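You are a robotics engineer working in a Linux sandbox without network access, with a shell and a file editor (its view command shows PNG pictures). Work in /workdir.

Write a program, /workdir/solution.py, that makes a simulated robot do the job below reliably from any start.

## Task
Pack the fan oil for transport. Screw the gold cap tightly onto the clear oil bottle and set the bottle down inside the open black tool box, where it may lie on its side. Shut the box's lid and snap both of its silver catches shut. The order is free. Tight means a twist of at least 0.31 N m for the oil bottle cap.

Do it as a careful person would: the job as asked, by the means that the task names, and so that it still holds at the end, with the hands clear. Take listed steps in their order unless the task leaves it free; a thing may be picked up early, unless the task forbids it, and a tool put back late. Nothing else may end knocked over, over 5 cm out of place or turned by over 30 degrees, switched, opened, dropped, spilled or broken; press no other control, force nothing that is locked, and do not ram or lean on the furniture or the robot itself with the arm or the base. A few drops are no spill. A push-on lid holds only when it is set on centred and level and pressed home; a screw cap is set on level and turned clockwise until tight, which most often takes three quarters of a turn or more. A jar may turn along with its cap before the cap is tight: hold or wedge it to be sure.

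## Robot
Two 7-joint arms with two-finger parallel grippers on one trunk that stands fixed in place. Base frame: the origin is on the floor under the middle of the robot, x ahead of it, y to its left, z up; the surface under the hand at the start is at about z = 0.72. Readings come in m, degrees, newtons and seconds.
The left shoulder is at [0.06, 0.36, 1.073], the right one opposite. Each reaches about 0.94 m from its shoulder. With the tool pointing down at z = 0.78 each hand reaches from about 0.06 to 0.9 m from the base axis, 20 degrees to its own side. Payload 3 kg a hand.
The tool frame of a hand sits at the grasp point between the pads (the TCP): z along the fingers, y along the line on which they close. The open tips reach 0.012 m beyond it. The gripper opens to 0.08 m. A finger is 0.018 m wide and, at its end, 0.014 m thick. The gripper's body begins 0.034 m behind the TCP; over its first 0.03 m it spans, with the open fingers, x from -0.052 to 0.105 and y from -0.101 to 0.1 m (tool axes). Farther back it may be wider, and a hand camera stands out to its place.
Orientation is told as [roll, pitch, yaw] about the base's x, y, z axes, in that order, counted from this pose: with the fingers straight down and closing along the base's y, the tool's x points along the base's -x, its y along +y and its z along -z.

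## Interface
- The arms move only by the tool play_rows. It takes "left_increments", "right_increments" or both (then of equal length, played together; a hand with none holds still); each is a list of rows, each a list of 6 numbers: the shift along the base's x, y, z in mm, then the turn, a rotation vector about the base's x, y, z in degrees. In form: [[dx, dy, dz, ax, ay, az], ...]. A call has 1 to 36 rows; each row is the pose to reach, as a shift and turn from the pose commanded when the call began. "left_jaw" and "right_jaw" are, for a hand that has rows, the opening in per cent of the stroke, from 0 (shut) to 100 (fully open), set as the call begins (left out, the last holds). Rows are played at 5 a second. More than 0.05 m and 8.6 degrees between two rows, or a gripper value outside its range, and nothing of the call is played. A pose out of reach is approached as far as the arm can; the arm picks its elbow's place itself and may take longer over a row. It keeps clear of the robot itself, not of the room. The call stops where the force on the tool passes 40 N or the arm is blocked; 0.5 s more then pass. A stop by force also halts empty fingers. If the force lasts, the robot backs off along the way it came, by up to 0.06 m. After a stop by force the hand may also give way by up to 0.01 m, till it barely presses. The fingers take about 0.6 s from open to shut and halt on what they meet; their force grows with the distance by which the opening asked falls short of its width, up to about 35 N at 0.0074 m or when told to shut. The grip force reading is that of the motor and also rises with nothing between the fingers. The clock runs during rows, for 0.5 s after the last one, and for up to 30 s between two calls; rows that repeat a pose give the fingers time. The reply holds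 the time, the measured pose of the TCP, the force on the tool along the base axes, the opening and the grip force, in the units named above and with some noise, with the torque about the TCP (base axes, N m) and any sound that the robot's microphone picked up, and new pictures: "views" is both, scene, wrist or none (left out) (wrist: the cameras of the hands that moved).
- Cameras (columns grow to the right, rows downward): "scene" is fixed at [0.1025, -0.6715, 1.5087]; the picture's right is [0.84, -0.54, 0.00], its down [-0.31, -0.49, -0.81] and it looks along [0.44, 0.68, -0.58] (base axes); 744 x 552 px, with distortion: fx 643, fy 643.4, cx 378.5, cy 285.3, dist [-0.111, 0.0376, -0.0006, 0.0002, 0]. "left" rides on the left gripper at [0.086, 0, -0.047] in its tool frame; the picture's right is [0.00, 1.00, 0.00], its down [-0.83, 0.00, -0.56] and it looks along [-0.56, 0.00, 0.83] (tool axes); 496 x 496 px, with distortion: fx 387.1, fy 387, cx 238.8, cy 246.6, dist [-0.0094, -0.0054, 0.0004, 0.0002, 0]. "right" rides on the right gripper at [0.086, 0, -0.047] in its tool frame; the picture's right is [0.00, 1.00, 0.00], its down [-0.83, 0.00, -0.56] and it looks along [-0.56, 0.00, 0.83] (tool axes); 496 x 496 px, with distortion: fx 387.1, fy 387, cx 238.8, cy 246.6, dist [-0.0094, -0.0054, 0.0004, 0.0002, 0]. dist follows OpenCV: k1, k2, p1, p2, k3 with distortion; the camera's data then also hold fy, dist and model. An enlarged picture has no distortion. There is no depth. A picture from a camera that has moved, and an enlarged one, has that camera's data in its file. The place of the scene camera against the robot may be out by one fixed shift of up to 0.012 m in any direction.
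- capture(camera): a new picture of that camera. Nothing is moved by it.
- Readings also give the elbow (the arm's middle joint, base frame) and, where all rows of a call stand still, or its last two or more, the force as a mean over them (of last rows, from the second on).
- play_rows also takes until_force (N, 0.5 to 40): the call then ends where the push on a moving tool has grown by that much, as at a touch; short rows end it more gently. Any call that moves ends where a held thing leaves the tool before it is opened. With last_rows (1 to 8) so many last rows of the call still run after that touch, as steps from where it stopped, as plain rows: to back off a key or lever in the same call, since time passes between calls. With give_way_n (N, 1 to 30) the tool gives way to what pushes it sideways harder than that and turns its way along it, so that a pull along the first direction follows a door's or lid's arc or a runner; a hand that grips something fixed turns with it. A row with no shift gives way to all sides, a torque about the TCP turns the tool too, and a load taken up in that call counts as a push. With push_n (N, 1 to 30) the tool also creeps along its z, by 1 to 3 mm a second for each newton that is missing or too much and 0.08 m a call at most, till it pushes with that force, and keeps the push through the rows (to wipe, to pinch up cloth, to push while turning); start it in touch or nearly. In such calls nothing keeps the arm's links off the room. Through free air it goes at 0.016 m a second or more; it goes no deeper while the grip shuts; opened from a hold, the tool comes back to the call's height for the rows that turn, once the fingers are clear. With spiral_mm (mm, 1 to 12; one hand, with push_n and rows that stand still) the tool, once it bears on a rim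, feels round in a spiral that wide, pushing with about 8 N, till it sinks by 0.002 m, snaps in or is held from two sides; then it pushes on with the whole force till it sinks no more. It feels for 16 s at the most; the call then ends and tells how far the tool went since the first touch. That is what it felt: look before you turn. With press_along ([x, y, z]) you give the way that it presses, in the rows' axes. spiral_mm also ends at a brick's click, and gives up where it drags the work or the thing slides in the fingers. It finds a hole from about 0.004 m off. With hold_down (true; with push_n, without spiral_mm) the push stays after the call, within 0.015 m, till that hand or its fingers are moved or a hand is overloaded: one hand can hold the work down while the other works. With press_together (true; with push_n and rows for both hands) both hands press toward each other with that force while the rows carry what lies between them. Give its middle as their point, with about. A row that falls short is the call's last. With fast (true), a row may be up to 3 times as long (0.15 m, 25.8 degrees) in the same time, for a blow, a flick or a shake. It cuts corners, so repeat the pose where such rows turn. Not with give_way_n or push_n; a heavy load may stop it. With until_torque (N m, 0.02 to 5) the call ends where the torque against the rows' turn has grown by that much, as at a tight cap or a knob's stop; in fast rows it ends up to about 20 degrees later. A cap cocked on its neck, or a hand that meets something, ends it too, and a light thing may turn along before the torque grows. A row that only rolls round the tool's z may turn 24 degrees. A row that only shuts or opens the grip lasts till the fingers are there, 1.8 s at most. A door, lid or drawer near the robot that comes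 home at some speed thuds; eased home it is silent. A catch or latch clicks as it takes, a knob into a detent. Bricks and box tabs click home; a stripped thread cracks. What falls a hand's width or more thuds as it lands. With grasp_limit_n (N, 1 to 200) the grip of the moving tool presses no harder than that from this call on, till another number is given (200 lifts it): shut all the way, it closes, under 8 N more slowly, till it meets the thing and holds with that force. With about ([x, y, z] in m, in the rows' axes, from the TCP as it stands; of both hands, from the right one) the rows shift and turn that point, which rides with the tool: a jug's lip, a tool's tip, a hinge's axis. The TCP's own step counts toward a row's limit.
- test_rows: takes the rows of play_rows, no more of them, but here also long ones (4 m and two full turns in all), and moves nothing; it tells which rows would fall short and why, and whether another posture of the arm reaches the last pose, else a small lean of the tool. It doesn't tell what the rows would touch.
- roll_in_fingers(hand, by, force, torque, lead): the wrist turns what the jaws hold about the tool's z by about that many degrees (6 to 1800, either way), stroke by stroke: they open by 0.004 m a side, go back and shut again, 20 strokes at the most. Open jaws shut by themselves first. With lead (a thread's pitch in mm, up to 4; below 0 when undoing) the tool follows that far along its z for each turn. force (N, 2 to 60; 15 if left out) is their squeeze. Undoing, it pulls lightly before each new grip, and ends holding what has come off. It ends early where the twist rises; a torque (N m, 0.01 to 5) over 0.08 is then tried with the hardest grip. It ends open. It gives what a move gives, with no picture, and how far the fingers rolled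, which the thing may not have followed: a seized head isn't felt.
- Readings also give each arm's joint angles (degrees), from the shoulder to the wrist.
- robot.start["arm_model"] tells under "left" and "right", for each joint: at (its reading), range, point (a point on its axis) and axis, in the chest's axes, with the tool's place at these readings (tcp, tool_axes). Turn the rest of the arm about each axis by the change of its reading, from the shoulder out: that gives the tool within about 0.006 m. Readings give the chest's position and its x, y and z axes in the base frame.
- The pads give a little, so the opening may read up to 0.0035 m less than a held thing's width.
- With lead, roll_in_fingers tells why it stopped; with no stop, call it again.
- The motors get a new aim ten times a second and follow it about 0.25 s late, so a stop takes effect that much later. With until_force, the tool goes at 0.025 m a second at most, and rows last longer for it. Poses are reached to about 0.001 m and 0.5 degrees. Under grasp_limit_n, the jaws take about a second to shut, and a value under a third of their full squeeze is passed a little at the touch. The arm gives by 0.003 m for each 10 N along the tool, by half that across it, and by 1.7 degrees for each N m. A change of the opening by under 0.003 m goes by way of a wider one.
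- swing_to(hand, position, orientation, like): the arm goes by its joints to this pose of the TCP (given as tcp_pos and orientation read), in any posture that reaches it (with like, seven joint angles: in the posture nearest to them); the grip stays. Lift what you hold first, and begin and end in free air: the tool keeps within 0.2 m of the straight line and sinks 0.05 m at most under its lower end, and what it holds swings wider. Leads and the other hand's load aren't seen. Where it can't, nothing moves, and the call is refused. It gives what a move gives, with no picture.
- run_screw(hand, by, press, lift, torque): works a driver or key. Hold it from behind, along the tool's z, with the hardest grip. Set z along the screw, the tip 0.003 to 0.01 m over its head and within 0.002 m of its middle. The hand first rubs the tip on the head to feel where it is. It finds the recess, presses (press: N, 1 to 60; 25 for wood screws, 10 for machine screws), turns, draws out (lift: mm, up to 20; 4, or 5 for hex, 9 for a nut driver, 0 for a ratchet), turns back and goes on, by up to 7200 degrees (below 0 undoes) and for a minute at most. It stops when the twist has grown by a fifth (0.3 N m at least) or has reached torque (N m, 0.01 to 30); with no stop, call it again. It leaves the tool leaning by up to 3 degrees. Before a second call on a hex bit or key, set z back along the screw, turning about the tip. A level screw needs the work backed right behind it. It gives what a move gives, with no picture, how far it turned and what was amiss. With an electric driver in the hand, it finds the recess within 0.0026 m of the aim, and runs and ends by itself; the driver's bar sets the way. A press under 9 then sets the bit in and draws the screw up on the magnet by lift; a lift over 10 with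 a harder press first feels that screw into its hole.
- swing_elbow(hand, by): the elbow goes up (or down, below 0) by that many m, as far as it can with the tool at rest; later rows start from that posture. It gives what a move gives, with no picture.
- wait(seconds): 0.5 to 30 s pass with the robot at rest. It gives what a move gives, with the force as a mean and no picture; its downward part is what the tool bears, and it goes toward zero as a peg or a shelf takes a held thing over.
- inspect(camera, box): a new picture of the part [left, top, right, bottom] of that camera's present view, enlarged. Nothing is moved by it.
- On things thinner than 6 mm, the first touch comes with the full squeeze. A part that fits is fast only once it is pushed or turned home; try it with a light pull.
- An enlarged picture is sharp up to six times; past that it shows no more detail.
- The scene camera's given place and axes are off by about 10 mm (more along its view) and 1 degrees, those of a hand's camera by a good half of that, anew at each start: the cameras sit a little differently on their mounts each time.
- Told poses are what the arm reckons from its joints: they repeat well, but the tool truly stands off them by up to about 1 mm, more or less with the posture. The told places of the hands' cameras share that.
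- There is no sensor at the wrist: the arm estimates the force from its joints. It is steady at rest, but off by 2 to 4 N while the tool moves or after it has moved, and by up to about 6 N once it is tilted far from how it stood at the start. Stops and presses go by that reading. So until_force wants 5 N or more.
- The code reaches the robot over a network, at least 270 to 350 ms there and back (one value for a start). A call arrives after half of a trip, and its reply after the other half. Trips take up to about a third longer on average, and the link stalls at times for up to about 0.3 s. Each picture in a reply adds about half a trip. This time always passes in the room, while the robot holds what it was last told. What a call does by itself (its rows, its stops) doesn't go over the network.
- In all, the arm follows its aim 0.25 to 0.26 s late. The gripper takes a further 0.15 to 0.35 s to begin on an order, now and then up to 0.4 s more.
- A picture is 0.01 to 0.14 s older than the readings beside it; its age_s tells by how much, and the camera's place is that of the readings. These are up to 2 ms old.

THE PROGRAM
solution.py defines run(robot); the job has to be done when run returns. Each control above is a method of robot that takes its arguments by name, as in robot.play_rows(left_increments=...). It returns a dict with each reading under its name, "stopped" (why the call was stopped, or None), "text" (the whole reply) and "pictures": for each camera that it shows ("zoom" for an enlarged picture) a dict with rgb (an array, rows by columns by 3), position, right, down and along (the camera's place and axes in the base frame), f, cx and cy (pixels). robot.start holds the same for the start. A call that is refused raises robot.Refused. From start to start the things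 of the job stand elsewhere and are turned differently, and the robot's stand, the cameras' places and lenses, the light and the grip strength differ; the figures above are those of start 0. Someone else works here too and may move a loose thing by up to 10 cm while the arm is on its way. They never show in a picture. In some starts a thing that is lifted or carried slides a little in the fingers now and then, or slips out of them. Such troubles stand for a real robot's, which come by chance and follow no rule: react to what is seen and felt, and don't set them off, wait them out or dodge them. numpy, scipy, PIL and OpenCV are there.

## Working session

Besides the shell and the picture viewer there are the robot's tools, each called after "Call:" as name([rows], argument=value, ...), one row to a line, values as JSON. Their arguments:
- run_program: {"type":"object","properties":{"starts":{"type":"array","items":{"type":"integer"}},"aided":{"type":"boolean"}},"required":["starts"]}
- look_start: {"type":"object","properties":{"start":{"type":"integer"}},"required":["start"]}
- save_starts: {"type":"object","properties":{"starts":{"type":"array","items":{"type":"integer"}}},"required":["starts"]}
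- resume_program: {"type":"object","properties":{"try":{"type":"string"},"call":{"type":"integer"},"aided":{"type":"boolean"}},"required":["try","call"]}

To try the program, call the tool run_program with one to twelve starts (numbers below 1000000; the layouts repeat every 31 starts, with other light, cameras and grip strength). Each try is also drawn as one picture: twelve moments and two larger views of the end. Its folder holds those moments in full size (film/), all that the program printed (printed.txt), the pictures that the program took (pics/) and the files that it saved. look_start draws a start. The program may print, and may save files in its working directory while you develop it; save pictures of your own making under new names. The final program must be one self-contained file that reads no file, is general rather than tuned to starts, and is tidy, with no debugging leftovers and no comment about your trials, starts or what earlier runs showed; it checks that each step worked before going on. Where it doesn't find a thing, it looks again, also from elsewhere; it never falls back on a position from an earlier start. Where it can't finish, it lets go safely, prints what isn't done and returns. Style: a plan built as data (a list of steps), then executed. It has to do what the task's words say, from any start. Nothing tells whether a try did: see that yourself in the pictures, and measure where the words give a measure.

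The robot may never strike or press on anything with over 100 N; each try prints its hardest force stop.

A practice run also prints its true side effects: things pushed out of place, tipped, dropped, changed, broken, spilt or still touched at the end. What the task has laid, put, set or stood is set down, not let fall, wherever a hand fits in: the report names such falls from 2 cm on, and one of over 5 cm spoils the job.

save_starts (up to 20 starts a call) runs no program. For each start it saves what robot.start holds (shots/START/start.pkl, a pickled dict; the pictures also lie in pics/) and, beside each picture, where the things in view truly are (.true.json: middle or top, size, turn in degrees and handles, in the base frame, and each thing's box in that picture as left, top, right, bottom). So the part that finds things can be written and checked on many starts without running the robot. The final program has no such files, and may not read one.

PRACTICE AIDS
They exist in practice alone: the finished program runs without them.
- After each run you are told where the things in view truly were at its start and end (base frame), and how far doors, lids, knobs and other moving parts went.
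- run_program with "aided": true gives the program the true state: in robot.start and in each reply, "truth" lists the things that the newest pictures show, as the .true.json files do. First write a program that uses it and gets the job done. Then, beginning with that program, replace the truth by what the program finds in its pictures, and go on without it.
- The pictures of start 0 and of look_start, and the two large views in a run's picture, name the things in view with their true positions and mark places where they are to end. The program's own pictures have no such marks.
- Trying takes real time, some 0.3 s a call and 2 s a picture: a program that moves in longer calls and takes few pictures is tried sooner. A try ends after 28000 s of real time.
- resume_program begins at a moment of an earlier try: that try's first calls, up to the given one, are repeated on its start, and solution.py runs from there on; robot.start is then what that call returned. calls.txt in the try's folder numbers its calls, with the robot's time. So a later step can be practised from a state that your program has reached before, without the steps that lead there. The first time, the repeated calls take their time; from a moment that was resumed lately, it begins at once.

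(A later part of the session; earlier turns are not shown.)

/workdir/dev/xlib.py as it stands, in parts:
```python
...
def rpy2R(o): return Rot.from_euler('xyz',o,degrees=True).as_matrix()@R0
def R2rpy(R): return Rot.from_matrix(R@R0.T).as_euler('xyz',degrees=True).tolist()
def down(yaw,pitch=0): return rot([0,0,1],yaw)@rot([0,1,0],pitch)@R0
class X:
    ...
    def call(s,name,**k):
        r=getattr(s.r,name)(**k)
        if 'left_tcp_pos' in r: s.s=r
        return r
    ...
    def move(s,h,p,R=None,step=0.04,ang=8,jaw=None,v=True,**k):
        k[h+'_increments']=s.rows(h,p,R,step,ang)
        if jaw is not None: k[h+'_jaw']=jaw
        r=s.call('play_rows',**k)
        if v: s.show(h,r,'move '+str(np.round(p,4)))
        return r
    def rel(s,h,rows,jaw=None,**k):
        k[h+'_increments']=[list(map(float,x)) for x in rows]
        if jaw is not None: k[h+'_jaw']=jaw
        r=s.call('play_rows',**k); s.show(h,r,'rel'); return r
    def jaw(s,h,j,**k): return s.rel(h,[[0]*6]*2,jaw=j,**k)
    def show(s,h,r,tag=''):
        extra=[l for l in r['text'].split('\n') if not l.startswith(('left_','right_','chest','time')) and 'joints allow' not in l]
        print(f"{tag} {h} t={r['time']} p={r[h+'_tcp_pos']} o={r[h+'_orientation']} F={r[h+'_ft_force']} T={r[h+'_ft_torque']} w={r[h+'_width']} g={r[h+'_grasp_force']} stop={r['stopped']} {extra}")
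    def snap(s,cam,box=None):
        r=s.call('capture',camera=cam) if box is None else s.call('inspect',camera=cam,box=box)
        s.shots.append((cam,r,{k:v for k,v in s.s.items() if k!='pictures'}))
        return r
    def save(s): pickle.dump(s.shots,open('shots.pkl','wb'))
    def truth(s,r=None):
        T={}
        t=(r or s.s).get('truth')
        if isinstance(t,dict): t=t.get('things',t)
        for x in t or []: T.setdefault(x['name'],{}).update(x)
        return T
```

Call:
run_program(starts=[0], aided=true)

```text
start 0: the program ran to its end; ended at 86 s after 40 calls; force stops 1, the hardest at 45 N; side effects: tool box lid is still touched; picture: runs/004_start0/film.png
truly, at the start (base frame, m): oil bottle middle [0.566, 0.371, 0.786], turned -131.0 degrees; tool box top [0.593, -0.162, 0.724], turned -82.0 degrees; tool box lid middle [0.766, -0.136, 0.938], turned to 105.0 degrees (shut 0.0, open 105.0); right tool box catch middle [0.483, -0.292, 0.828], turned to 60.1 degrees (shut 0.0, open 100.0); left tool box catch middle [0.45, -0.07, 0.828], turned to 60.1 degrees (shut 0.0, open 100.0)
truly, at the end (base frame, m): oil bottle middle [0.568, 0.371, 0.786], turned 134.0 degrees; tool box top [0.624, -0.154, 0.724], turned -85.0 degrees; tool box lid middle [0.685, -0.149, 0.951], turned to 46.1 degrees (shut 0.0, open 105.0); right tool box catch middle [0.505, -0.275, 0.827], turned to 61.2 degrees (shut 0.0, open 100.0); left tool box catch middle [0.487, -0.052, 0.827], turned to 61.1 degrees (shut 0.0, open 100.0); oil bottle cap middle [0.568, 0.371, 0.845], turned -110.0 degrees; tool box middle [0.622, -0.154, 0.781], turned -85.0 degrees; grease brush middle [0.734, 0.35, 0.724], turned -90.0 degrees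; tape measure middle [0.686, -0.229, 0.757], turned 94.0 degrees; pliers middle [0.593, -0.235, 0.732], turned 95.0 degrees; spanner middle [0.636, -0.233, 0.728], turned 94.0 degrees; small oil cup middle [0.77, 0.45, 0.734], turned -90.0 degrees; masking tape middle [0.617, -0.044, 0.736], turned 94.0 degrees; guard nut middle [0.82, 0.31, 0.728], turned -90.0 degrees; spinner nut middle [0.8, 0.22, 0.733], turned -90.0 degrees; left table drawer middle [0.612, 0.257, 0.611], slid to 0.0 (shut 0.0, open 0.3)
truly, parts that move: tool box lid turns from 0 (shut) to 105 (open) degrees: 105 at the start, 46.1 to 105 on the way, 46.1 at the end; right tool box catch turns from 0 (shut) to 100 (open) degrees: 60.1 at the start, 60.1 to 61.2 on the way, 61.2 at the end; left tool box catch turns from 0 (shut) to 100 (open) degrees: 60.1 at the start, 60.1 to 61.1 on the way, 61.1 at the end; left table drawer slides from 0 (shut) to 300 (open) mm: 0 at the start, 0 to 0 on the way, 0 at the end; rim ring clip turns from 0 (shut) to 80 (open) degrees: 80 at the start, 80 to 80 on the way, 80 at the end
[0.4, 0.2, -120.4] F=[1.2, 1.9, 0.1] T=[-0.35, 0.06, 0.16] w=0.0381 g=0.0 stop=None []
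move [ 0.8209 -0.1289  1.1178] right t=71.0 p=[0.7841, -0.146, 1.136] o=[0.0, -0.1, 7.3] F=[-0.1, 0.2, 0.4] T=[0.12, -0.1, 0.01] w=0.0 g=27.2 stop=None ['right hand out of reach, approached as far as the arm can: row 9 (row 9: the arm is stretched; short by 0.008 m and 0.0 degrees)']
move [ 0.8247 -0.1283  1.0323] right t=72.6 p=[0.8021, -0.1379, 1.0832] o=[0.0, -0.2, 7.2] F=[-0.1, 0.0, 0.3] T=[-0.12, 0.09, 0.1] w=0.0 g=27.2 stop=None ['right hand out of reach, approached as far as the arm can: row 4 (row 4: the arm is stretched; short by 0.019 m and 0.0 degrees)']
    tool box lid {'centre': [0.766, -0.136, 0.938], 'now': 105.0}
move [ 0.7797 -0.1349  1.0426] right t=74.8 p=[0.7815, -0.1364, 1.0516] o=[0.0, -0.7, 8.2] F=[6.3, -0.5, 11.7] T=[0.07, 0.08, -0.05] w=0.0 g=27.4 stop=None []
    tool box lid {'centre': [0.765, -0.137, 0.939], 'now': 104.3}
move [ 0.7444 -0.1402  1.0539] right t=76.8 p=[0.7464, -0.1416, 1.0619] o=[0.1, -0.3, 8.0] F=[7.8, -5.1, 24.1] T=[0.12, 0.3, -0.05] w=0.0 g=26.8 stop=None []
    tool box lid {'centre': [0.747, -0.139, 0.949], 'now': 93.9}
move [ 0.7076 -0.1456  1.0588] right t=78.8 p=[0.7076, -0.1472, 1.0657] o=[-0.1, -0.5, 7.9] F=[5.1, -8.5, 36.6] T=[-0.05, 0.13, 0.23] w=0.0 g=27.5 stop=None []
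    tool box lid {'centre': [0.727, -0.142, 0.957], 'now': 83.3}
move [ 0.6706 -0.1511  1.0573] right t=80.6 p=[0.6973, -0.1485, 1.066] o=[0.0, -1.7, 7.7] F=[-0.9, 1.3, 6.1] T=[0.21, 0.02, 0.11] w=0.014 g=0.4 stop=stopped in row 3 (right hand): the force on the tool passed its limit at 45 N (the readings are from after the stop); the commanded pose is now the measured one ['stops so far: 1, the hardest at 45 N', 'stopped in row 3 (right hand): the force on the tool passed its limit at 45 N (the readings are from after the stop); the commanded pose is now the measured one']
    tool box lid {'centre': [0.729, -0.142, 0.956], 'now': 84.7}
move [ 0.6344 -0.1564  1.0492] right t=83.2 p=[0.634, -0.1583, 1.0579] o=[-0.1, -0.4, 7.8] F=[-3.9, -5.2, 16.8] T=[-0.08, -0.14, 0.0] w=0.0 g=0.0 stop=None ['stops so far: 1, the hardest at 45 N']
    tool box lid {'centre': [0.694, -0.147, 0.96], 'now': 66.9}
move [ 0.6001 -0.1615  1.0349] right t=85.4 p=[0.5989, -0.1587, 1.0265] o=[-0.1, 1.1, 8.2] F=[-5.1, 1.8, 4.8] T=[-0.13, -0.04, 0.22] w=0.0 g=0.0 stop=None ['stops so far: 1, the hardest at 45 N']
    tool box lid {'centre': [0.685, -0.149, 0.951], 'now': 46.1}
```

```bash
cd /workdir; cat $(ls -d runs/* | tail -1)/printed.txt
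```

```text
move [0.57 0.27 0.8 ] left t=2.9 p=[0.5699, 0.2702, 0.8005] o=[-0.1, 0.3, 80.2] F=[-0.7, 1.3, 1.5] T=[-0.21, -0.12, 0.07] w=0.056 g=0.1 stop=None []
    oil bottle {'centre': [0.566, 0.371, 0.786], 'yaw': -131.0, 'tilt': 0, 'foot_top_z': [0.72, 0.853]}
    oil bottle cap {'centre': [0.57, 0.27, 0.732], 'yaw': -90.0, 'tilt': 0, 'foot_top_z': [0.72, 0.744]}
move [0.57  0.27  0.737] left t=4.9 p=[0.5703, 0.2692, 0.7367] o=[0.2, -0.4, 80.0] F=[0.3, 2.2, 1.0] T=[-0.26, 0.15, 0.16] w=0.056 g=0.0 stop=None []
rel left t=6.5 p=[0.5701, 0.2691, 0.7368] o=[0.2, -0.4, 80.0] F=[0.2, 2.0, 0.3] T=[-0.22, 0.1, 0.17] w=0.0241 g=34.9 stop=None []
    oil bottle {'centre': [0.566, 0.371, 0.786], 'yaw': -131.0, 'tilt': 0, 'foot_top_z': [0.72, 0.853]}
    oil bottle cap {'centre': [0.571, 0.27, 0.732], 'yaw': -90.0, 'tilt': 0, 'foot_top_z': [0.72, 0.744]}
move [0.57  0.27  0.885] left t=8.9 p=[0.5702, 0.2709, 0.8849] o=[0.0, -0.1, 79.9] F=[-1.1, 0.3, 1.8] T=[-0.02, -0.18, 0.16] w=0.0241 g=35.2 stop=None []
move [0.566 0.371 0.885] left t=10.7 p=[0.5655, 0.3703, 0.8851] o=[-0.1, -0.1, 79.9] F=[-1.1, -0.1, 1.7] T=[-0.09, -0.25, 0.08] w=0.0241 g=34.9 stop=None []
move [0.566 0.371 0.875] left t=11.7 p=[0.5665, 0.3715, 0.8747] o=[0.1, 0.3, 79.9] F=[-1.4, -0.1, 2.2] T=[-0.09, -0.17, 0.17] w=0.0241 g=35.5 stop=None []
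    oil bottle {'centre': [0.566, 0.371, 0.786], 'yaw': -131.0, 'tilt': 0, 'foot_top_z': [0.72, 0.853]}
    oil bottle cap {'centre': [0.567, 0.372, 0.87], 'yaw': -90.0, 'tilt': 1, 'foot_top_z': [0.858, 0.882]}
rel left t=13.7 p=[0.5664, 0.3715, 0.8694] o=[0.2, 0.3, 79.9] F=[-0.8, -0.2, 1.9] T=[-0.1, -0.17, 0.1] w=0.0241 g=34.6 stop=stopped in row 4 (left hand): the force on the tool changed by as much as was asked; the commanded pose now lies on the row's line, as far along as the tool got ["stopped in row 4 (left hand): the force on the tool changed by as much as was asked; the commanded pose now lies on the row's line, as far along as the tool got"]
    oil bottle {'centre': [0.566, 0.371, 0.786], 'yaw': -131.0, 'tilt': 0, 'foot_top_z': [0.72, 0.853]}
    oil bottle cap {'centre': [0.567, 0.372, 0.865], 'yaw': -90.0, 'tilt': 1, 'foot_top_z': [0.853, 0.877]}
rel left t=16.1 p=[0.5661, 0.3717, 0.8582] o=[0.1, 0.4, 32.0] F=[-0.2, 1.5, 3.0] T=[-0.24, -0.01, 0.11] w=0.0241 g=35.3 stop=None []
    oil bottle {'centre': [0.566, 0.371, 0.787], 'yaw': -131.0, 'tilt': 0, 'foot_top_z': [0.72, 0.853]}
    oil bottle cap {'centre': [0.567, 0.372, 0.854], 'yaw': -138.0, 'tilt': 1, 'foot_top_z': [0.842, 0.866]}
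rel left t=18.5 p=[0.5673, 0.3711, 0.8518] o=[0.3, 0.3, -16.0] F=[-0.9, 1.6, 9.5] T=[-0.18, 0.19, 0.11] w=0.0241 g=34.5 stop=None []
    oil bottle {'centre': [0.567, 0.372, 0.787], 'yaw': -140.0, 'tilt': 1, 'foot_top_z': [0.72, 0.853]}
    oil bottle cap {'centre': [0.568, 0.371, 0.847], 'yaw': 174.0, 'tilt': 1, 'foot_top_z': [0.835, 0.86]}
rel left t=20.9 p=[0.5673, 0.3716, 0.8513] o=[0.3, 0.1, -64.0] F=[-0.6, 2.4, 10.2] T=[-0.23, 0.05, 0.1] w=0.0241 g=35.3 stop=None []
    oil bottle {'centre': [0.568, 0.372, 0.787], 'yaw': -143.0, 'tilt': 1, 'foot_top_z': [0.72, 0.853]}
    oil bottle cap {'centre': [0.568, 0.371, 0.847], 'yaw': 126.0, 'tilt': 1, 'foot_top_z': [0.835, 0.859]}
rel left t=23.4 p=[0.5674, 0.371, 0.851] o=[0.0, 0.3, -112.1] F=[-2.1, 1.1, 6.9] T=[-0.15, -0.09, 0.08] w=0.0241 g=35.3 stop=None []
    oil bottle {'centre': [0.568, 0.372, 0.787], 'yaw': -146.0, 'tilt': 1, 'foot_top_z': [0.72, 0.853]}
    oil bottle cap {'centre': [0.568, 0.371, 0.846], 'yaw': 78.0, 'tilt': 1, 'foot_top_z': [0.834, 0.859]}
rel left t=25.9 p=[0.5671, 0.3716, 0.8505] o=[0.2, 0.2, -160.3] F=[-2.2, 0.2, 10.9] T=[-0.22, -0.13, 0.1] w=0.0241 g=34.9 stop=None []
    oil bottle {'centre': [0.568, 0.372, 0.787], 'yaw': -147.0, 'tilt': 1, 'foot_top_z': [0.72, 0.853]}
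    oil bottle cap {'centre': [0.567, 0.371, 0.846], 'yaw': 29.0, 'tilt': 1, 'foot_top_z': [0.834, 0.858]}
roll left t=65.9 p=[0.5664, 0.3709, 0.851] o=[0.3, 0.2, -120.4] F=[0.4, 0.2, 1.4] T=[-0.18, 0.02, 0.04] w=0.0381 g=0.0 stop=None ['fingers rolled: 500.0', 'strokes: 4']
    oil bottle {'centre': [0.568, 0.371, 0.786], 'yaw': 134.0, 'tilt': 0, 'foot_top_z': [0.72, 0.853]}
    oil bottle cap {'centre': [0.568, 0.371, 0.845], 'yaw': -110.0, 'tilt': 0, 'foot_top_z': [0.833, 0.857]}
move [0.566 0.371 0.95 ] left t=68.1 p=[0.5657, 0.3702, 0.9491] o=[0.4, 0.2, -120.4] F=[1.2, 1.9, 0.1] T=[-0.35, 0.06, 0.16] w=0.0381 g=0.0 stop=None []
move [ 0.8209 -0.1289  1.1178] right t=71.0 p=[0.7841, -0.146, 1.136] o=[0.0, -0.1, 7.3] F=[-0.1, 0.2, 0.4] T=[0.12, -0.1, 0.01] w=0.0 g=27.2 stop=None ['right hand out of reach, approached as far as the arm can: row 9 (row 9: the arm is stretched; short by 0.008 m and 0.0 degrees)']
move [ 0.8247 -0.1283  1.0323] right t=72.6 p=[0.8021, -0.1379, 1.0832] o=[0.0, -0.2, 7.2] F=[-0.1, 0.0, 0.3] T=[-0.12, 0.09, 0.1] w=0.0 g=27.2 stop=None ['right hand out of reach, approached as far as the arm can: row 4 (row 4: the arm is stretched; short by 0.019 m and 0.0 degrees)']
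    tool box lid {'centre': [0.766, -0.136, 0.938], 'now': 105.0}
move [ 0.7797 -0.1349  1.0426] right t=74.8 p=[0.7815, -0.1364, 1.0516] o=[0.0, -0.7, 8.2] F=[6.3, -0.5, 11.7] T=[0.07, 0.08, -0.05] w=0.0 g=27.4 stop=None []
    tool box lid {'centre': [0.765, -0.137, 0.939], 'now': 104.3}
move [ 0.7444 -0.1402  1.0539] right t=76.8 p=[0.7464, -0.1416, 1.0619] o=[0.1, -0.3, 8.0] F=[7.8, -5.1, 24.1] T=[0.12, 0.3, -0.05] w=0.0 g=26.8 stop=None []
    tool box lid {'centre': [0.747, -0.139, 0.949], 'now': 93.9}
move [ 0.7076 -0.1456  1.0588] right t=78.8 p=[0.7076, -0.1472, 1.0657] o=[-0.1, -0.5, 7.9] F=[5.1, -8.5, 36.6] T=[-0.05, 0.13, 0.23] w=0.0 g=27.5 stop=None []
    tool box lid {'centre': [0.727, -0.142, 0.957], 'now': 83.3}
move [ 0.6706 -0.1511  1.0573] right t=80.6 p=[0.6973, -0.1485, 1.066] o=[0.0, -1.7, 7.7] F=[-0.9, 1.3, 6.1] T=[0.21, 0.02, 0.11] w=0.014 g=0.4 stop=stopped in row 3 (right hand): the force on the tool passed its limit at 45 N (the readings are from after the stop); the commanded pose is now the measured one ['stops so far: 1, the hardest at 45 N', 'stopped in row 3 (right hand): the force on the tool passed its limit at 45 N (the readings are from after the stop); the commanded pose is now the measured one']
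    tool box lid {'centre': [0.729, -0.142, 0.956], 'now': 84.7}
move [ 0.6344 -0.1564  1.0492] right t=83.2 p=[0.634, -0.1583, 1.0579] o=[-0.1, -0.4, 7.8] F=[-3.9, -5.2, 16.8] T=[-0.08, -0.14, 0.0] w=0.0 g=0.0 stop=None ['stops so far: 1, the hardest at 45 N']
    tool box lid {'centre': [0.694, -0.147, 0.96], 'now': 66.9}
move [ 0.6001 -0.1615  1.0349] right t=85.4 p=[0.5989, -0.1587, 1.0265] o=[-0.1, 1.1, 8.2] F=[-5.1, 1.8, 4.8] T=[-0.13, -0.04, 0.22] w=0.0 g=0.0 stop=None ['stops so far: 1, the hardest at 45 N']
    tool box lid {'centre': [0.685, -0.149, 0.951], 'now': 46.1}
```

View /workdir/runs/004_start0/film.png

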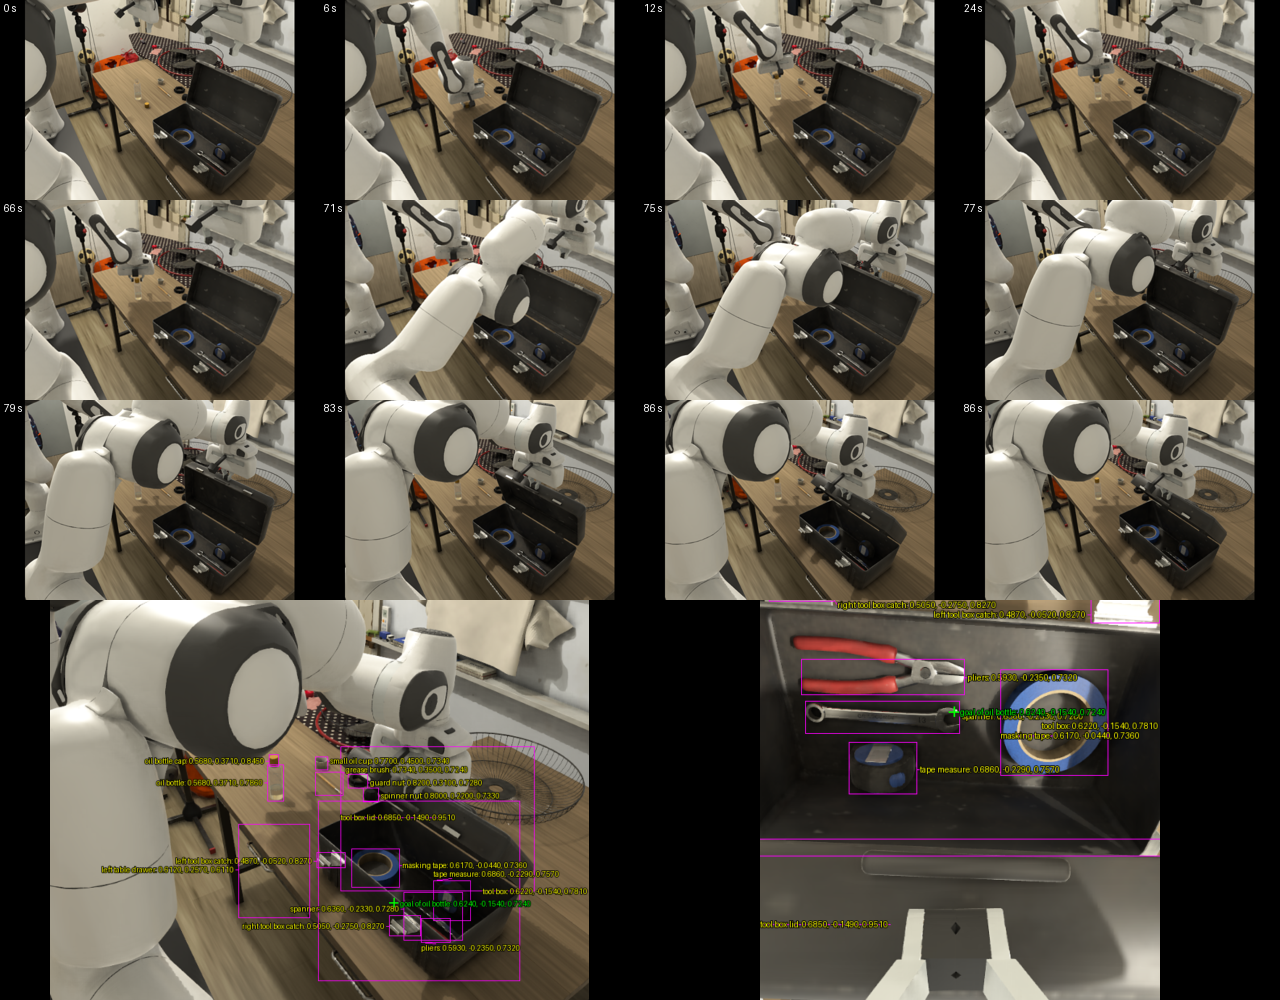

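```bash
cd /workdir/dev; cat > kin0.py <<'E'
import numpy as np
from scipy.spatial.transform import Rotation as Rot
def skew(a): return np.array([[0,-a[2],a[1]],[a[2],0,-a[0]],[-a[1],a[0],0]])
class Kin:
    def __init__(s,start,h):
        m=start['arm_model'][h]; c=np.array(start['chest position'])
        s.at=np.radians(m['at']); s.lim=np.radians(m['range'])
        s.pt=np.array(m['point'])+c; s.ax=np.array(m['axis']); s.ax/=np.linalg.norm(s.ax,axis=1)[:,None]
        s.tcp=np.array(m['tcp'])+c; s.R=np.array(m['tool_axes']).T
    def frames(s,q):
        R=np.eye(3); t=np.zeros(3); out=[]
        for i in range(7):
            K=skew(s.ax[i]); a=q[i]-s.at[i]; Ri=np.eye(3)+np.sin(a)*K+(1-np.cos(a))*K@K
            t=R@(s.pt[i]-Ri@s.pt[i])+t; R=R@Ri; out.append((R,t))
        return out
    def fk(s,q):
        R,t=s.frames(q)[-1]; return R@s.tcp+t,R@s.R
    def joints(s,q):
        F=s.frames(q); return np.array([R@s.pt[i]+t for i,(R,t) in enumerate(F)]),np.array([R@s.ax[i] for i,(R,t) in enumerate(F)])
    def ik(s,p,R,q,n=60):
        q=np.array(q,float)
        for _ in range(n):
            pp,RR=s.fk(q); P,A=s.joints(q)
            J=np.vstack([np.cross(A,pp-P).T,A.T*0.3]); e=np.r_[p-pp,0.3*Rot.from_matrix(R@RR.T).as_rotvec()]
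            dq=J.T@np.linalg.solve(J@J.T+1e-4*np.eye(6),e); dq*=min(1,0.2/max(1e-9,abs(dq).max()))
            q=np.clip(q+dq,s.lim[:,0],s.lim[:,1])
        return q,np.linalg.norm(e)
E
python3 -c "
from kin0 import *; from xlib import *
import pickle
s=pickle.load(open('../shots/0/start.pkl','rb'))
sh=pickle.load(open('../runs/003_start0/shots.pkl','rb'))+pickle.load(open('../runs/004_start0/shots.pkl','rb'))
for h in ('left','right'):
  k=Kin(s,h)
  for c,r,st in sh:
    if c!=h: continue
    p,R=k.fk(np.radians(st[h+'_joint angles'])); Rt=rpy2R(st[h+'_orientation']); pic=r['pictures'][h]
    print(h,st[h+'_joint angles'],((p-st[h+'_tcp_pos'])*1000).round(1),Rot.from_matrix(R@Rt.T).as_rotvec(degrees=True).round(2),(Rt.T@(pic['position']-st[h+'_tcp_pos'])*1000).round(1),(Rt.T@pic['along']).round(4))
k=Kin(s,'left')
R=np.array([[0,0,-1],[1,0,0],[0,-1,0]],float).T
print(np.linalg.det(R))
for q0 in ([0,10,0,130,80,80,-130],[0,10,0,130,-80,80,-130],[0,10,0,130,80,80,110],[0,10,0,130,-80,80,110]):
  q,e=k.ik(np.array([0.52,0.15,0.845]),R,np.radians(q0)); print(np.degrees(q).round(),e,k.joints(q)[0][3:].round(3).tolist())
"

```

```text
left [11.8, 7.9, -0.3, 137.2, 0.2, 35.1, 11.4] [-0.3  0.1 -0.7] [ 0.06  0.11 -0.05] [ 85.5   0.9 -47.3] [-0.5624  0.0023  0.8268]
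left [4.8, 8.8, -6.0, 135.9, 1.2, 35.5, -2.2] [ 0.  -0.5  0.1] [0.01 0.05 0.  ] [ 85.9   0.  -47.3] [-0.5634  0.0037  0.8262]
left [-3.7, 8.7, 3.2, 171.0, 0.2, -33.0, -0.7] [-0.6 -0.3 -0.1] [-0.02  0.08 -0.1 ] [ 85.4   0.8 -47.7] [-0.5618  0.001   0.8273]
left [10.8, 23.9, -0.7, 133.0, 1.4, 22.9, 89.0] [ 0.7 -0.5  0.4] [ 0.01 -0.11 -0.08] [ 84.5  -0.  -46.9] [-5.640e-01 -6.000e-04  8.258e-01]
left [11.9, 33.8, -1.5, 129.9, 1.3, 16.5, 89.4] [0.4 0.3 0.2] [ 0.06 -0.03 -0.01] [ 84.6  -0.2 -47.3] [-0.5635  0.0009  0.8262]
left [5.3, 12.2, -6.5, 136.1, 3.1, 32.0, 76.3] [-0.2  0.6 -0.5] [-0.    0.03  0.08] [ 85.    0.3 -47.4] [-0.5623  0.0017  0.8269]
left [5.3, 12.9, -6.4, 136.1, 3.3, 31.4, 76.1] [-0.4 -0.1 -0.4] [-0.04  0.02 -0.04] [ 84.8   0.2 -47.6] [-5.626e-01  6.000e-04  8.268e-01]
left [-1.3, 14.3, 0.0, 136.0, 0.4, 30.1, 30.3] [ 0.1 -0.5  0.2] [-0.09 -0.   -0.06] [ 85.1   0.6 -47.6] [-0.562   0.0018  0.8271]
left [-8.2, 15.4, 6.6, 135.9, -4.4, 29.1, -14.0] [-0.4  0.1 -0. ] [ 0.01  0.03 -0.03] [ 86.2   1.7 -47.2] [-0.563  -0.0013  0.8265]
left [-16.3, 15.8, 14.2, 136.1, -8.5, 28.6, -59.3] [-0.2 -0.1  0. ] [ 0.01  0.01 -0.15] [ 86.8   0.6 -47.5] [-5.624e-01  6.000e-04  8.268e-01]
left [-24.3, 16.7, 21.8, 135.8, -13.3, 29.1, -103.8] [ 0.2  0.2 -0. ] [ 0.03 -0.06 -0.02] [ 87.2  -0.2 -47.1] [-5.636e-01  6.000e-04  8.261e-01]
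left [-33.4, 18.1, 30.2, 135.6, -18.3, 29.5, -148.7] [0.9 0.7 0.3] [ 0.05 -0.13  0.04] [ 86.4  -0.6 -47.3] [-5.613e-01 -1.000e-04  8.276e-01]
left [-28.7, 17.1, 25.9, 136.1, -15.4, 28.9, -110.7] [-0.   0.  -0.2] [-0.   -0.05 -0.01] [ 86.5  -0.3 -47.5] [-0.5618  0.0011  0.8273]
right [5.9, -2.5, 3.6, 151.3, 0.0, 31.2, 1.4] [ 0.  -0.7 -0.4] [ 0.04  0.01 -0.01] [ 86.1  -0.3 -47.9] [-0.5633  0.0012  0.8263]
right [-70.0, -29.9, 91.9, 151.6, 18.9, 33.2, 86.7] [0.1 0.3 0.3] [ 0.   -0.01  0.06] [ 85.8  -0.2 -47.6] [-5.625e-01 -3.000e-04  8.269e-01]
right [14.9, 58.1, 6.3, 26.3, -5.4, 95.5, 10.5] [-0.2 -0.1  0.5] [ 0.01 -0.03 -0.01] [ 86.2  -0.1 -47.7] [-0.5626  0.0012  0.8268]
1.0
[  -2.   37.    2.  128.   90.   89. -164.] 4.798112399211779e-16 [[0.314, 0.365, 1.278], [0.496, 0.357, 0.93], [0.496, 0.357, 0.93], [0.52, 0.25, 0.845]]
[ -21.   39.   21.  128.   83.   78. -164.] 2.6657423500651026e-16 [[0.312, 0.425, 1.27], [0.496, 0.357, 0.93], [0.496, 0.357, 0.93], [0.52, 0.25, 0.845]]
[ -0.  37.   0. 128.  90.  90. 119.] 0.4004006132975933 [[0.314, 0.36, 1.278], [0.496, 0.357, 0.93], [0.496, 0.357, 0.93], [0.52, 0.25, 0.845]]
[ -52.   99.   61.   94. -164.  -33.   52.] 0.1083026296338035 [[0.307, 0.555, 0.985], [0.591, 0.366, 0.79], [0.591, 0.366, 0.79], [0.55, 0.239, 0.825]]
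```

```bash
cd /workdir; cat > dev/e3.py <<'E'
def tr(x,cam,names):
    T=x.truth(x.snap(cam))
    for n in names:
        t=T.get(n,{}); print('   ',n,{k:t.get(k) for k in ('centre','yaw','tilt','foot_top_z','now') if k in t})
    return T
def run(robot):
    x=X(robot); B=['oil bottle','oil bottle cap']; z=np.array([0,0,1.])
    T0=x.truth(); b=np.array(T0['oil bottle']['centre']); b[2]=0
    x.move('left',b+0.97*z,down(0))
    T=tr(x,'left',B); c=np.array(T['oil bottle cap']['centre']); c[2]=0
    d=c-b; yaw=np.degrees(np.arctan2(-d[1],-d[0])); print('yaw',yaw,np.linalg.norm(d))
    if yaw<0: yaw+=180
    x.move('left',c+0.90*z,down(yaw),jaw=70)
    x.move('left',c+0.738*z,down(yaw),step=0.02)
    x.jaw('left',0)
    x.move('left',c+0.885*z,down(yaw),step=0.025)
    x.move('left',b+0.885*z,down(110),step=0.025)
    x.move('left',b+0.875*z,down(110),step=0.005)
    tr(x,'left',B)
    x.rel('left',[[0]*6]*5,push_n=8,spiral_mm=4)
    tr(x,'left',B)
    x.rel('left',[[0,0,0,0,0,-10*i] for i in range(1,32)],push_n=10)
    T=tr(x,'left',B); b=np.array(T['oil bottle']['centre']); b[2]=0
    x.jaw('left',70)
    x.rel('left',[[0,0,30*i,0,0,0] for i in range(1,5)])
    x.rel('left',[[-5*i,20*i,0,0,0,10*i] for i in range(1,11)],jaw=100)
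    H=np.array([[0,0,-1],[1,0,0],[0,-1,0]],float).T
    r=x.call('swing_to',hand='left',position=[0.53,0.32,0.92],orientation=R2rpy(H),like=[0,30,0,128,90,89,-164]); x.show('left',r,'swing')
    x.move('right',b+1.1*z,down(0))
    x.move('right',b+0.90*z,down(0),jaw=70)
    x.move('right',b+0.849*z,down(0),step=0.015)
    x.jaw('right',0)
    x.move('right',b+0.92*z,down(0),step=0.02)
    m=np.array([0.53,0.15,0])
    x.move('right',m+0.92*z,down(90),step=0.02)
    x.move('left',m+[0,0.08,0.845],H,step=0.02)
    tr(x,'left',B)
    x.move('left',m+[0,0.0,0.845],H,step=0.015)
    x.jaw('left',0)
    tr(x,'right',B); x.snap('scene')
    for k in range(16):
        x.rel('right',[[0,0,0,0,0,-2*i] for i in range(1,6)]); x.show('left',x.s,'      ')
        tr(x,'right',B)
    x.save()
E
cat dev/xlib.py dev/e3.py > solution.py
```

```text
(no output)
```

Call:
run_program(starts=[21], aided=true)

```text
start 21: the program crashed; ended at 49 s after 16 calls; force stops 0; side effects: none; picture: runs/005_start21/film.png
truly, at the start (base frame, m): oil bottle middle [0.592, 0.189, 0.786], turned -135.0 degrees; tool box top [0.515, -0.267, 0.724], turned -113.0 degrees; tool box lid middle [0.676, -0.335, 0.938], turned to 105.0 degrees (shut 0.0, open 105.0); right tool box catch middle [0.353, -0.321, 0.828], turned to 60.1 degrees (shut 0.0, open 100.0); left tool box catch middle [0.44, -0.114, 0.828], turned to 60.1 degrees (shut 0.0, open 100.0)
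truly, at the end (base frame, m): oil bottle middle [0.593, 0.189, 0.786], turned 158.0 degrees; tool box top [0.515, -0.267, 0.724], turned -113.0 degrees; tool box lid middle [0.676, -0.335, 0.938], turned to 105.0 degrees (shut 0.0, open 105.0); right tool box catch middle [0.353, -0.321, 0.828], turned to 60.1 degrees (shut 0.0, open 100.0); left tool box catch middle [0.44, -0.114, 0.828], turned to 60.1 degrees (shut 0.0, open 100.0); oil bottle cap middle [0.593, 0.189, 0.845], turned -62.0 degrees; steel parts dish middle [0.73, 0.12, 0.733], turned -90.0 degrees; spinner nut middle [0.75, 0.22, 0.733], turned -90.0 degrees; grease brush middle [0.684, 0.35, 0.724], turned -90.0 degrees; guard nut middle [0.77, 0.31, 0.728], turned -90.0 degrees; left table drawer middle [0.562, 0.257, 0.611], slid to 0.0 (shut 0.0, open 0.3); masking tape middle [0.558, -0.166, 0.736], turned 67.0 degrees
truly, parts that move: tool box lid turns from 0 (shut) to 105 (open) degrees: 105 at the start, 105 to 105 on the way, 105 at the end; right tool box catch turns from 0 (shut) to 100 (open) degrees: 60.1 at the start, 60.1 to 60.1 on the way, 60.1 at the end; left tool box catch turns from 0 (shut) to 100 (open) degrees: 60.1 at the start, 60.1 to 60.1 on the way, 60.1 at the end; left table drawer slides from 0 (shut) to 300 (open) mm: 0 at the start, 0 to 0 on the way, 0 at the end; rim ring clip turns from 0 (shut) to 80 (open) degrees: 80 at the start, 80 to 80 on the way, 80 at the end
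7] o=[0.0, 0.0, 131.6] F=[-0.9, 2.3, -2.1] T=[-0.11, -0.04, -0.04] w=0.0241 g=29.6 stop=None []
move [0.592 0.189 0.885] left t=16.1 p=[0.592, 0.1889, 0.8851] o=[0.2, 0.0, 110.1] F=[-1.1, 1.8, -1.7] T=[-0.22, 0.04, 0.04] w=0.0241 g=30.3 stop=None []
move [0.592 0.189 0.875] left t=17.5 p=[0.5918, 0.1888, 0.8746] o=[0.1, 0.0, 110.1] F=[-0.9, 1.6, -0.3] T=[-0.13, -0.13, -0.17] w=0.0241 g=30.6 stop=None []
    oil bottle {'centre': [0.592, 0.189, 0.786], 'yaw': -135.0, 'tilt': 0, 'foot_top_z': [0.72, 0.853]}
    oil bottle cap {'centre': [0.592, 0.188, 0.869], 'yaw': -112.0, 'tilt': 0, 'foot_top_z': [0.857, 0.881]}
rel left t=36.8 p=[0.5916, 0.1891, 0.8531] o=[-0.4, 0.2, 109.7] F=[-0.3, 1.3, 5.4] T=[-0.28, -0.12, 0.13] w=0.0241 g=30.0 stop=None ['the left tool went since the first touch: [-0.0007, -0.0002, -0.0001]']
    oil bottle {'centre': [0.592, 0.189, 0.787], 'yaw': -131.0, 'tilt': 1, 'foot_top_z': [0.72, 0.853]}
    oil bottle cap {'centre': [0.592, 0.188, 0.848], 'yaw': -112.0, 'tilt': 1, 'foot_top_z': [0.835, 0.86]}
rel left t=44.3 p=[0.5926, 0.1886, 0.8505] o=[-0.1, 0.6, 160.2] F=[0.5, 1.0, 9.3] T=[-0.02, -0.18, 0.08] w=0.0241 g=29.9 stop=None []
    oil bottle {'centre': [0.593, 0.189, 0.786], 'yaw': 158.0, 'tilt': 0, 'foot_top_z': [0.72, 0.853]}
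    oil bottle cap {'centre': [0.593, 0.188, 0.845], 'yaw': -62.0, 'tilt': 0, 'foot_top_z': [0.833, 0.857]}
rel left t=46.8 p=[0.5925, 0.1886, 0.8505] o=[0.0, 0.5, 160.2] F=[-0.7, 0.8, -2.0] T=[-0.05, 0.01, 0.08] w=0.056 g=0.2 stop=None []
rel left t=48.5 p=[0.5906, 0.1895, 0.9641] o=[-0.3, 0.1, 160.2] F=[-0.1, 0.5, -1.7] T=[0.02, -0.04, -0.04] w=0.056 g=0.2 stop=None []
Traceback (most recent call last):
  File "solution.py", line 73, in run
    x.rel('left',[[-5*i,20*i,0,0,0,10*i] for i in range(1,11)],jaw=100)
    ~~~~~^^^^^^^^^^^^^^^^^^^^^^^^^^^^^^^^^^^^^^^^^^^^^^^^^^^^^^^^^^^^^^
  File "solution.py", line 32, in rel
    r=s.call('play_rows',**k); s.show(h,r,'rel'); return r
  File "solution.py", line 14, in call
    r=getattr(s.r,name)(**k)
Refused: row 1 steps farther than a row can; nothing moved
```

```bash
cd /workdir; cat $(ls -d runs/* | tail -1)/printed.txt | sed "s/stop=None \[\]//; s/'foot_top_z'/ft/; s/'centre'/c/" | head -90
```

```text
move [0.592 0.189 0.97 ] left t=2.1 p=[0.5917, 0.189, 0.9704] o=[0.0, 0.0, 0.0] F=[-1.2, 1.0, -1.2] T=[0.01, -0.02, 0.0] w=0.0801 g=0.1 
    oil bottle {c: [0.592, 0.189, 0.786], 'yaw': -135.0, 'tilt': 0, ft: [0.72, 0.853]}
    oil bottle cap {c: [0.52, 0.27, 0.732], 'yaw': -90.0, 'tilt': 0, ft: [0.72, 0.744]}
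yaw -48.36646066342983 0.10837435120913065
move [0.52 0.27 0.9 ] left t=7.6 p=[0.5207, 0.2697, 0.8999] o=[-0.1, -0.1, 131.6] F=[-1.2, 0.4, -1.5] T=[0.13, -0.23, 0.2] w=0.056 g=0.1 
move [0.52  0.27  0.738] left t=10.2 p=[0.5195, 0.2703, 0.7379] o=[0.0, 0.1, 131.6] F=[-0.1, 1.6, 0.5] T=[-0.11, 0.13, 0.1] w=0.056 g=0.1 
rel left t=12.0 p=[0.5193, 0.2703, 0.738] o=[0.0, 0.1, 131.6] F=[0.1, 1.4, -0.6] T=[-0.05, 0.1, 0.04] w=0.0241 g=30.6 
move [0.52  0.27  0.885] left t=14.0 p=[0.5201, 0.2703, 0.8847] o=[0.0, 0.0, 131.6] F=[-0.9, 2.3, -2.1] T=[-0.11, -0.04, -0.04] w=0.0241 g=29.6 
move [0.592 0.189 0.885] left t=16.1 p=[0.592, 0.1889, 0.8851] o=[0.2, 0.0, 110.1] F=[-1.1, 1.8, -1.7] T=[-0.22, 0.04, 0.04] w=0.0241 g=30.3 
move [0.592 0.189 0.875] left t=17.5 p=[0.5918, 0.1888, 0.8746] o=[0.1, 0.0, 110.1] F=[-0.9, 1.6, -0.3] T=[-0.13, -0.13, -0.17] w=0.0241 g=30.6 
    oil bottle {c: [0.592, 0.189, 0.786], 'yaw': -135.0, 'tilt': 0, ft: [0.72, 0.853]}
    oil bottle cap {c: [0.592, 0.188, 0.869], 'yaw': -112.0, 'tilt': 0, ft: [0.857, 0.881]}
rel left t=36.8 p=[0.5916, 0.1891, 0.8531] o=[-0.4, 0.2, 109.7] F=[-0.3, 1.3, 5.4] T=[-0.28, -0.12, 0.13] w=0.0241 g=30.0 stop=None ['the left tool went since the first touch: [-0.0007, -0.0002, -0.0001]']
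    oil bottle {c: [0.592, 0.189, 0.787], 'yaw': -131.0, 'tilt': 1, ft: [0.72, 0.853]}
    oil bottle cap {c: [0.592, 0.188, 0.848], 'yaw': -112.0, 'tilt': 1, ft: [0.835, 0.86]}
rel left t=44.3 p=[0.5926, 0.1886, 0.8505] o=[-0.1, 0.6, 160.2] F=[0.5, 1.0, 9.3] T=[-0.02, -0.18, 0.08] w=0.0241 g=29.9 
    oil bottle {c: [0.593, 0.189, 0.786], 'yaw': 158.0, 'tilt': 0, ft: [0.72, 0.853]}
    oil bottle cap {c: [0.593, 0.188, 0.845], 'yaw': -62.0, 'tilt': 0, ft: [0.833, 0.857]}
rel left t=46.8 p=[0.5925, 0.1886, 0.8505] o=[0.0, 0.5, 160.2] F=[-0.7, 0.8, -2.0] T=[-0.05, 0.01, 0.08] w=0.056 g=0.2 
rel left t=48.5 p=[0.5906, 0.1895, 0.9641] o=[-0.3, 0.1, 160.2] F=[-0.1, 0.5, -1.7] T=[0.02, -0.04, -0.04] w=0.056 g=0.2 
Traceback (most recent call last):
  File "solution.py", line 73, in run
    x.rel('left',[[-5*i,20*i,0,0,0,10*i] for i in range(1,11)],jaw=100)
    ~~~~~^^^^^^^^^^^^^^^^^^^^^^^^^^^^^^^^^^^^^^^^^^^^^^^^^^^^^^^^^^^^^^
  File "solution.py", line 32, in rel
    r=s.call('play_rows',**k); s.show(h,r,'rel'); return r
  File "solution.py", line 14, in call
    r=getattr(s.r,name)(**k)
Refused: row 1 steps farther than a row can; nothing moved
```

```bash
cd /workdir; tail -3 runs/005_start21/calls.txt; cat >> dev/xlib.py <<'E'
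def tr(x,cam,names):
    T=x.truth(x.snap(cam))
    print('    ',' | '.join(n+' '+' '.join(str(T[n][k]) for k in ('centre','yaw','tilt','now') if k in T[n]) for n in names if n in T))
    return T
B=['oil bottle','oil bottle cap']; z=np.array([0,0,1.])
H=np.array([[0,0,-1],[1,0,0],[0,-1,0]],float).T
E
cat > dev/e3.py <<'E'
def run(robot):
    x=X(robot); b=np.array([0.593,0.189,0])
    x.rel('left',[[-4*i,16*i,0,0,0,8*i] for i in range(1,14)],jaw=100)
    r=x.call('swing_to',hand='left',position=[0.53,0.34,0.92],orientation=R2rpy(H),like=[0,30,0,128,90,89,-164]); x.show('left',r,'swing')
    x.move('right',b+1.15*z,down(0))
    x.move('right',b+0.90*z,down(0),jaw=70)
    x.move('right',b+0.849*z,down(0),step=0.015)
    x.jaw('right',0)
    x.move('right',b+0.92*z,down(0),step=0.02)
    m=np.array([0.53,0.15,0])
    x.move('right',m+0.92*z,down(90),step=0.02)
    x.move('left',m+[0,0.08,0.845],H,step=0.02)
    tr(x,'left',B)
    x.move('left',m+[0,0.0,0.845],H,step=0.015)
    x.jaw('left',0)
    tr(x,'right',B); x.snap('scene')
    for k in range(12):
        x.rel('right',[[0,0,0,0,0,-2*i] for i in range(1,6)]); print('       left',x.s['left_ft_force'],x.s['left_ft_torque'])
        tr(x,'right',B)
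    x.save()
E
cat dev/xlib.py dev/e3.py > solution.py
```

```text
13 44.6 s capture
14 46.8 s play_rows
15 48.5 s play_rows
```

Call:
resume_program(try="005_start21", call=15, aided=true)

```text
start 21: the program ran to its end; ended at 105 s after 38 calls; force stops 0; side effects: oil bottle is still touched; oil bottle/cap is still touched; picture: runs/006_start21/film.png
truly, at the start (base frame, m): oil bottle middle [0.592, 0.189, 0.786], turned -135.0 degrees; tool box top [0.515, -0.267, 0.724], turned -113.0 degrees; tool box lid middle [0.676, -0.335, 0.938], turned to 105.0 degrees (shut 0.0, open 105.0); right tool box catch middle [0.353, -0.321, 0.828], turned to 60.1 degrees (shut 0.0, open 100.0); left tool box catch middle [0.44, -0.114, 0.828], turned to 60.1 degrees (shut 0.0, open 100.0)
truly, at the end (base frame, m): oil bottle middle [0.53, 0.151, 0.859], turned -114.0 degrees; tool box top [0.515, -0.267, 0.724], turned -113.0 degrees; tool box lid middle [0.676, -0.335, 0.938], turned to 105.0 degrees (shut 0.0, open 105.0); right tool box catch middle [0.353, -0.321, 0.828], turned to 60.1 degrees (shut 0.0, open 100.0); left tool box catch middle [0.44, -0.114, 0.828], turned to 60.1 degrees (shut 0.0, open 100.0); oil bottle cap middle [0.53, 0.151, 0.917], turned -1.0 degrees; steel parts dish middle [0.73, 0.12, 0.733], turned -90.0 degrees; spinner nut middle [0.75, 0.22, 0.733], turned -90.0 degrees; left table drawer middle [0.562, 0.257, 0.611], slid to 0.0 (shut 0.0, open 0.3); guard nut middle [0.77, 0.31, 0.728], turned -90.0 degrees; masking tape middle [0.558, -0.166, 0.736], turned 67.0 degrees; right table drawer middle [0.562, -0.198, 0.611], slid to 0.0 (shut 0.0, open 0.3); tool box middle [0.514, -0.267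, 0.781], turned -113.0 degrees
truly, parts that move: tool box lid turns from 0 (shut) to 105 (open) degrees: 105 at the start, 105 to 105 on the way, 105 at the end; right tool box catch turns from 0 (shut) to 100 (open) degrees: 60.1 at the start, 60.1 to 60.1 on the way, 60.1 at the end; left tool box catch turns from 0 (shut) to 100 (open) degrees: 60.1 at the start, 60.1 to 60.1 on the way, 60.1 at the end; left table drawer slides from 0 (shut) to 300 (open) mm: 0 at the start, 0 to 0 on the way, 0 at the end; rim ring clip turns from 0 (shut) to 80 (open) degrees: 80 at the start, 80 to 80 on the way, 80 at the end; right table drawer slides from 0 (shut) to 300 (open) mm: 0 at the start, 0 to 0 on the way, 0 at the end
 [0.529, 0.151, 0.917] 9.0 0
rel right t=86.2 p=[0.5299, 0.1507, 0.9203] o=[0.0, -0.3, 50.0] F=[1.0, -0.2, -0.1] T=[0.07, 0.29, 0.55] w=0.0238 g=30.4 stop=None []
       left [-2.5, 3.4, -0.3] [0.75, 0.04, -0.05]
     oil bottle [0.529, 0.151, 0.859] -113.0 0 | oil bottle cap [0.529, 0.151, 0.917] 0.0 0
rel right t=88.5 p=[0.5304, 0.1508, 0.9203] o=[0.2, 0.0, 40.0] F=[1.4, -2.0, -0.8] T=[0.27, 0.1, 0.24] w=0.0241 g=30.0 stop=None []
       left [-1.9, 2.7, -0.4] [0.71, 0.04, 0.09]
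     oil bottle [0.53, 0.151, 0.859] -113.0 1 | oil bottle cap [0.529, 0.151, 0.917] 0.0 1
rel right t=90.8 p=[0.5304, 0.1507, 0.9203] o=[0.2, 0.1, 29.9] F=[-0.5, -0.4, 0.0] T=[0.01, 0.06, 0.32] w=0.0238 g=30.4 stop=None []
       left [-1.3, 3.1, -0.2] [0.7, -0.01, 0.23]
     oil bottle [0.53, 0.151, 0.859] -113.0 0 | oil bottle cap [0.529, 0.151, 0.917] 1.0 0
rel right t=93.2 p=[0.5305, 0.1507, 0.9203] o=[0.0, 0.0, 19.9] F=[1.3, -1.1, -0.3] T=[0.17, 0.25, 0.66] w=0.0241 g=30.0 stop=None []
       left [-1.9, 2.7, -0.1] [0.68, -0.05, -0.14]
     oil bottle [0.53, 0.151, 0.859] -113.0 1 | oil bottle cap [0.529, 0.151, 0.917] 0.0 0
rel right t=95.5 p=[0.5305, 0.1507, 0.9204] o=[0.1, 0.1, 9.9] F=[0.3, -2.2, -0.4] T=[0.44, 0.0, 0.32] w=0.0241 g=29.6 stop=None []
       left [-1.8, 3.1, -0.5] [0.65, -0.22, -0.13]
     oil bottle [0.529, 0.151, 0.859] -113.0 1 | oil bottle cap [0.529, 0.151, 0.917] 0.0 1
rel right t=97.8 p=[0.5303, 0.1509, 0.9204] o=[0.1, 0.0, 0.2] F=[0.5, -2.9, 0.7] T=[0.4, 0.16, 0.45] w=0.0238 g=30.3 stop=None []
       left [-2.5, 2.4, -0.8] [0.6, -0.26, -0.15]
     oil bottle [0.529, 0.151, 0.859] -113.0 0 | oil bottle cap [0.529, 0.151, 0.917] 0.0 0
rel right t=100.1 p=[0.5301, 0.1509, 0.9206] o=[0.2, 0.0, -10.1] F=[0.4, -1.9, -0.6] T=[0.32, 0.05, 0.54] w=0.0241 g=30.2 stop=None []
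       left [-3.5, 2.3, -0.9] [0.66, -0.05, 0.14]
     oil bottle [0.53, 0.151, 0.859] -113.0 0 | oil bottle cap [0.529, 0.151, 0.917] 0.0 0
rel right t=102.4 p=[0.5301, 0.1508, 0.9205] o=[0.3, 0.0, -20.0] F=[1.4, -1.1, -0.4] T=[0.24, 0.04, 0.31] w=0.0241 g=30.2 stop=None []
       left [-2.7, 1.6, -1.0] [0.79, 0.09, 0.22]
     oil bottle [0.53, 0.151, 0.859] -113.0 0 | oil bottle cap [0.529, 0.151, 0.917] 0.0 0
rel right t=104.7 p=[0.5299, 0.1507, 0.9205] o=[0.3, -0.1, -29.7] F=[0.4, -0.6, -0.7] T=[0.07, 0.21, 0.59] w=0.0238 g=30.4 stop=None []
       left [-2.2, 0.6, -0.9] [0.78, 0.05, -0.09]
     oil bottle [0.53, 0.151, 0.859] -114.0 0 | oil bottle cap [0.529, 0.151, 0.917] -1.0 0
```

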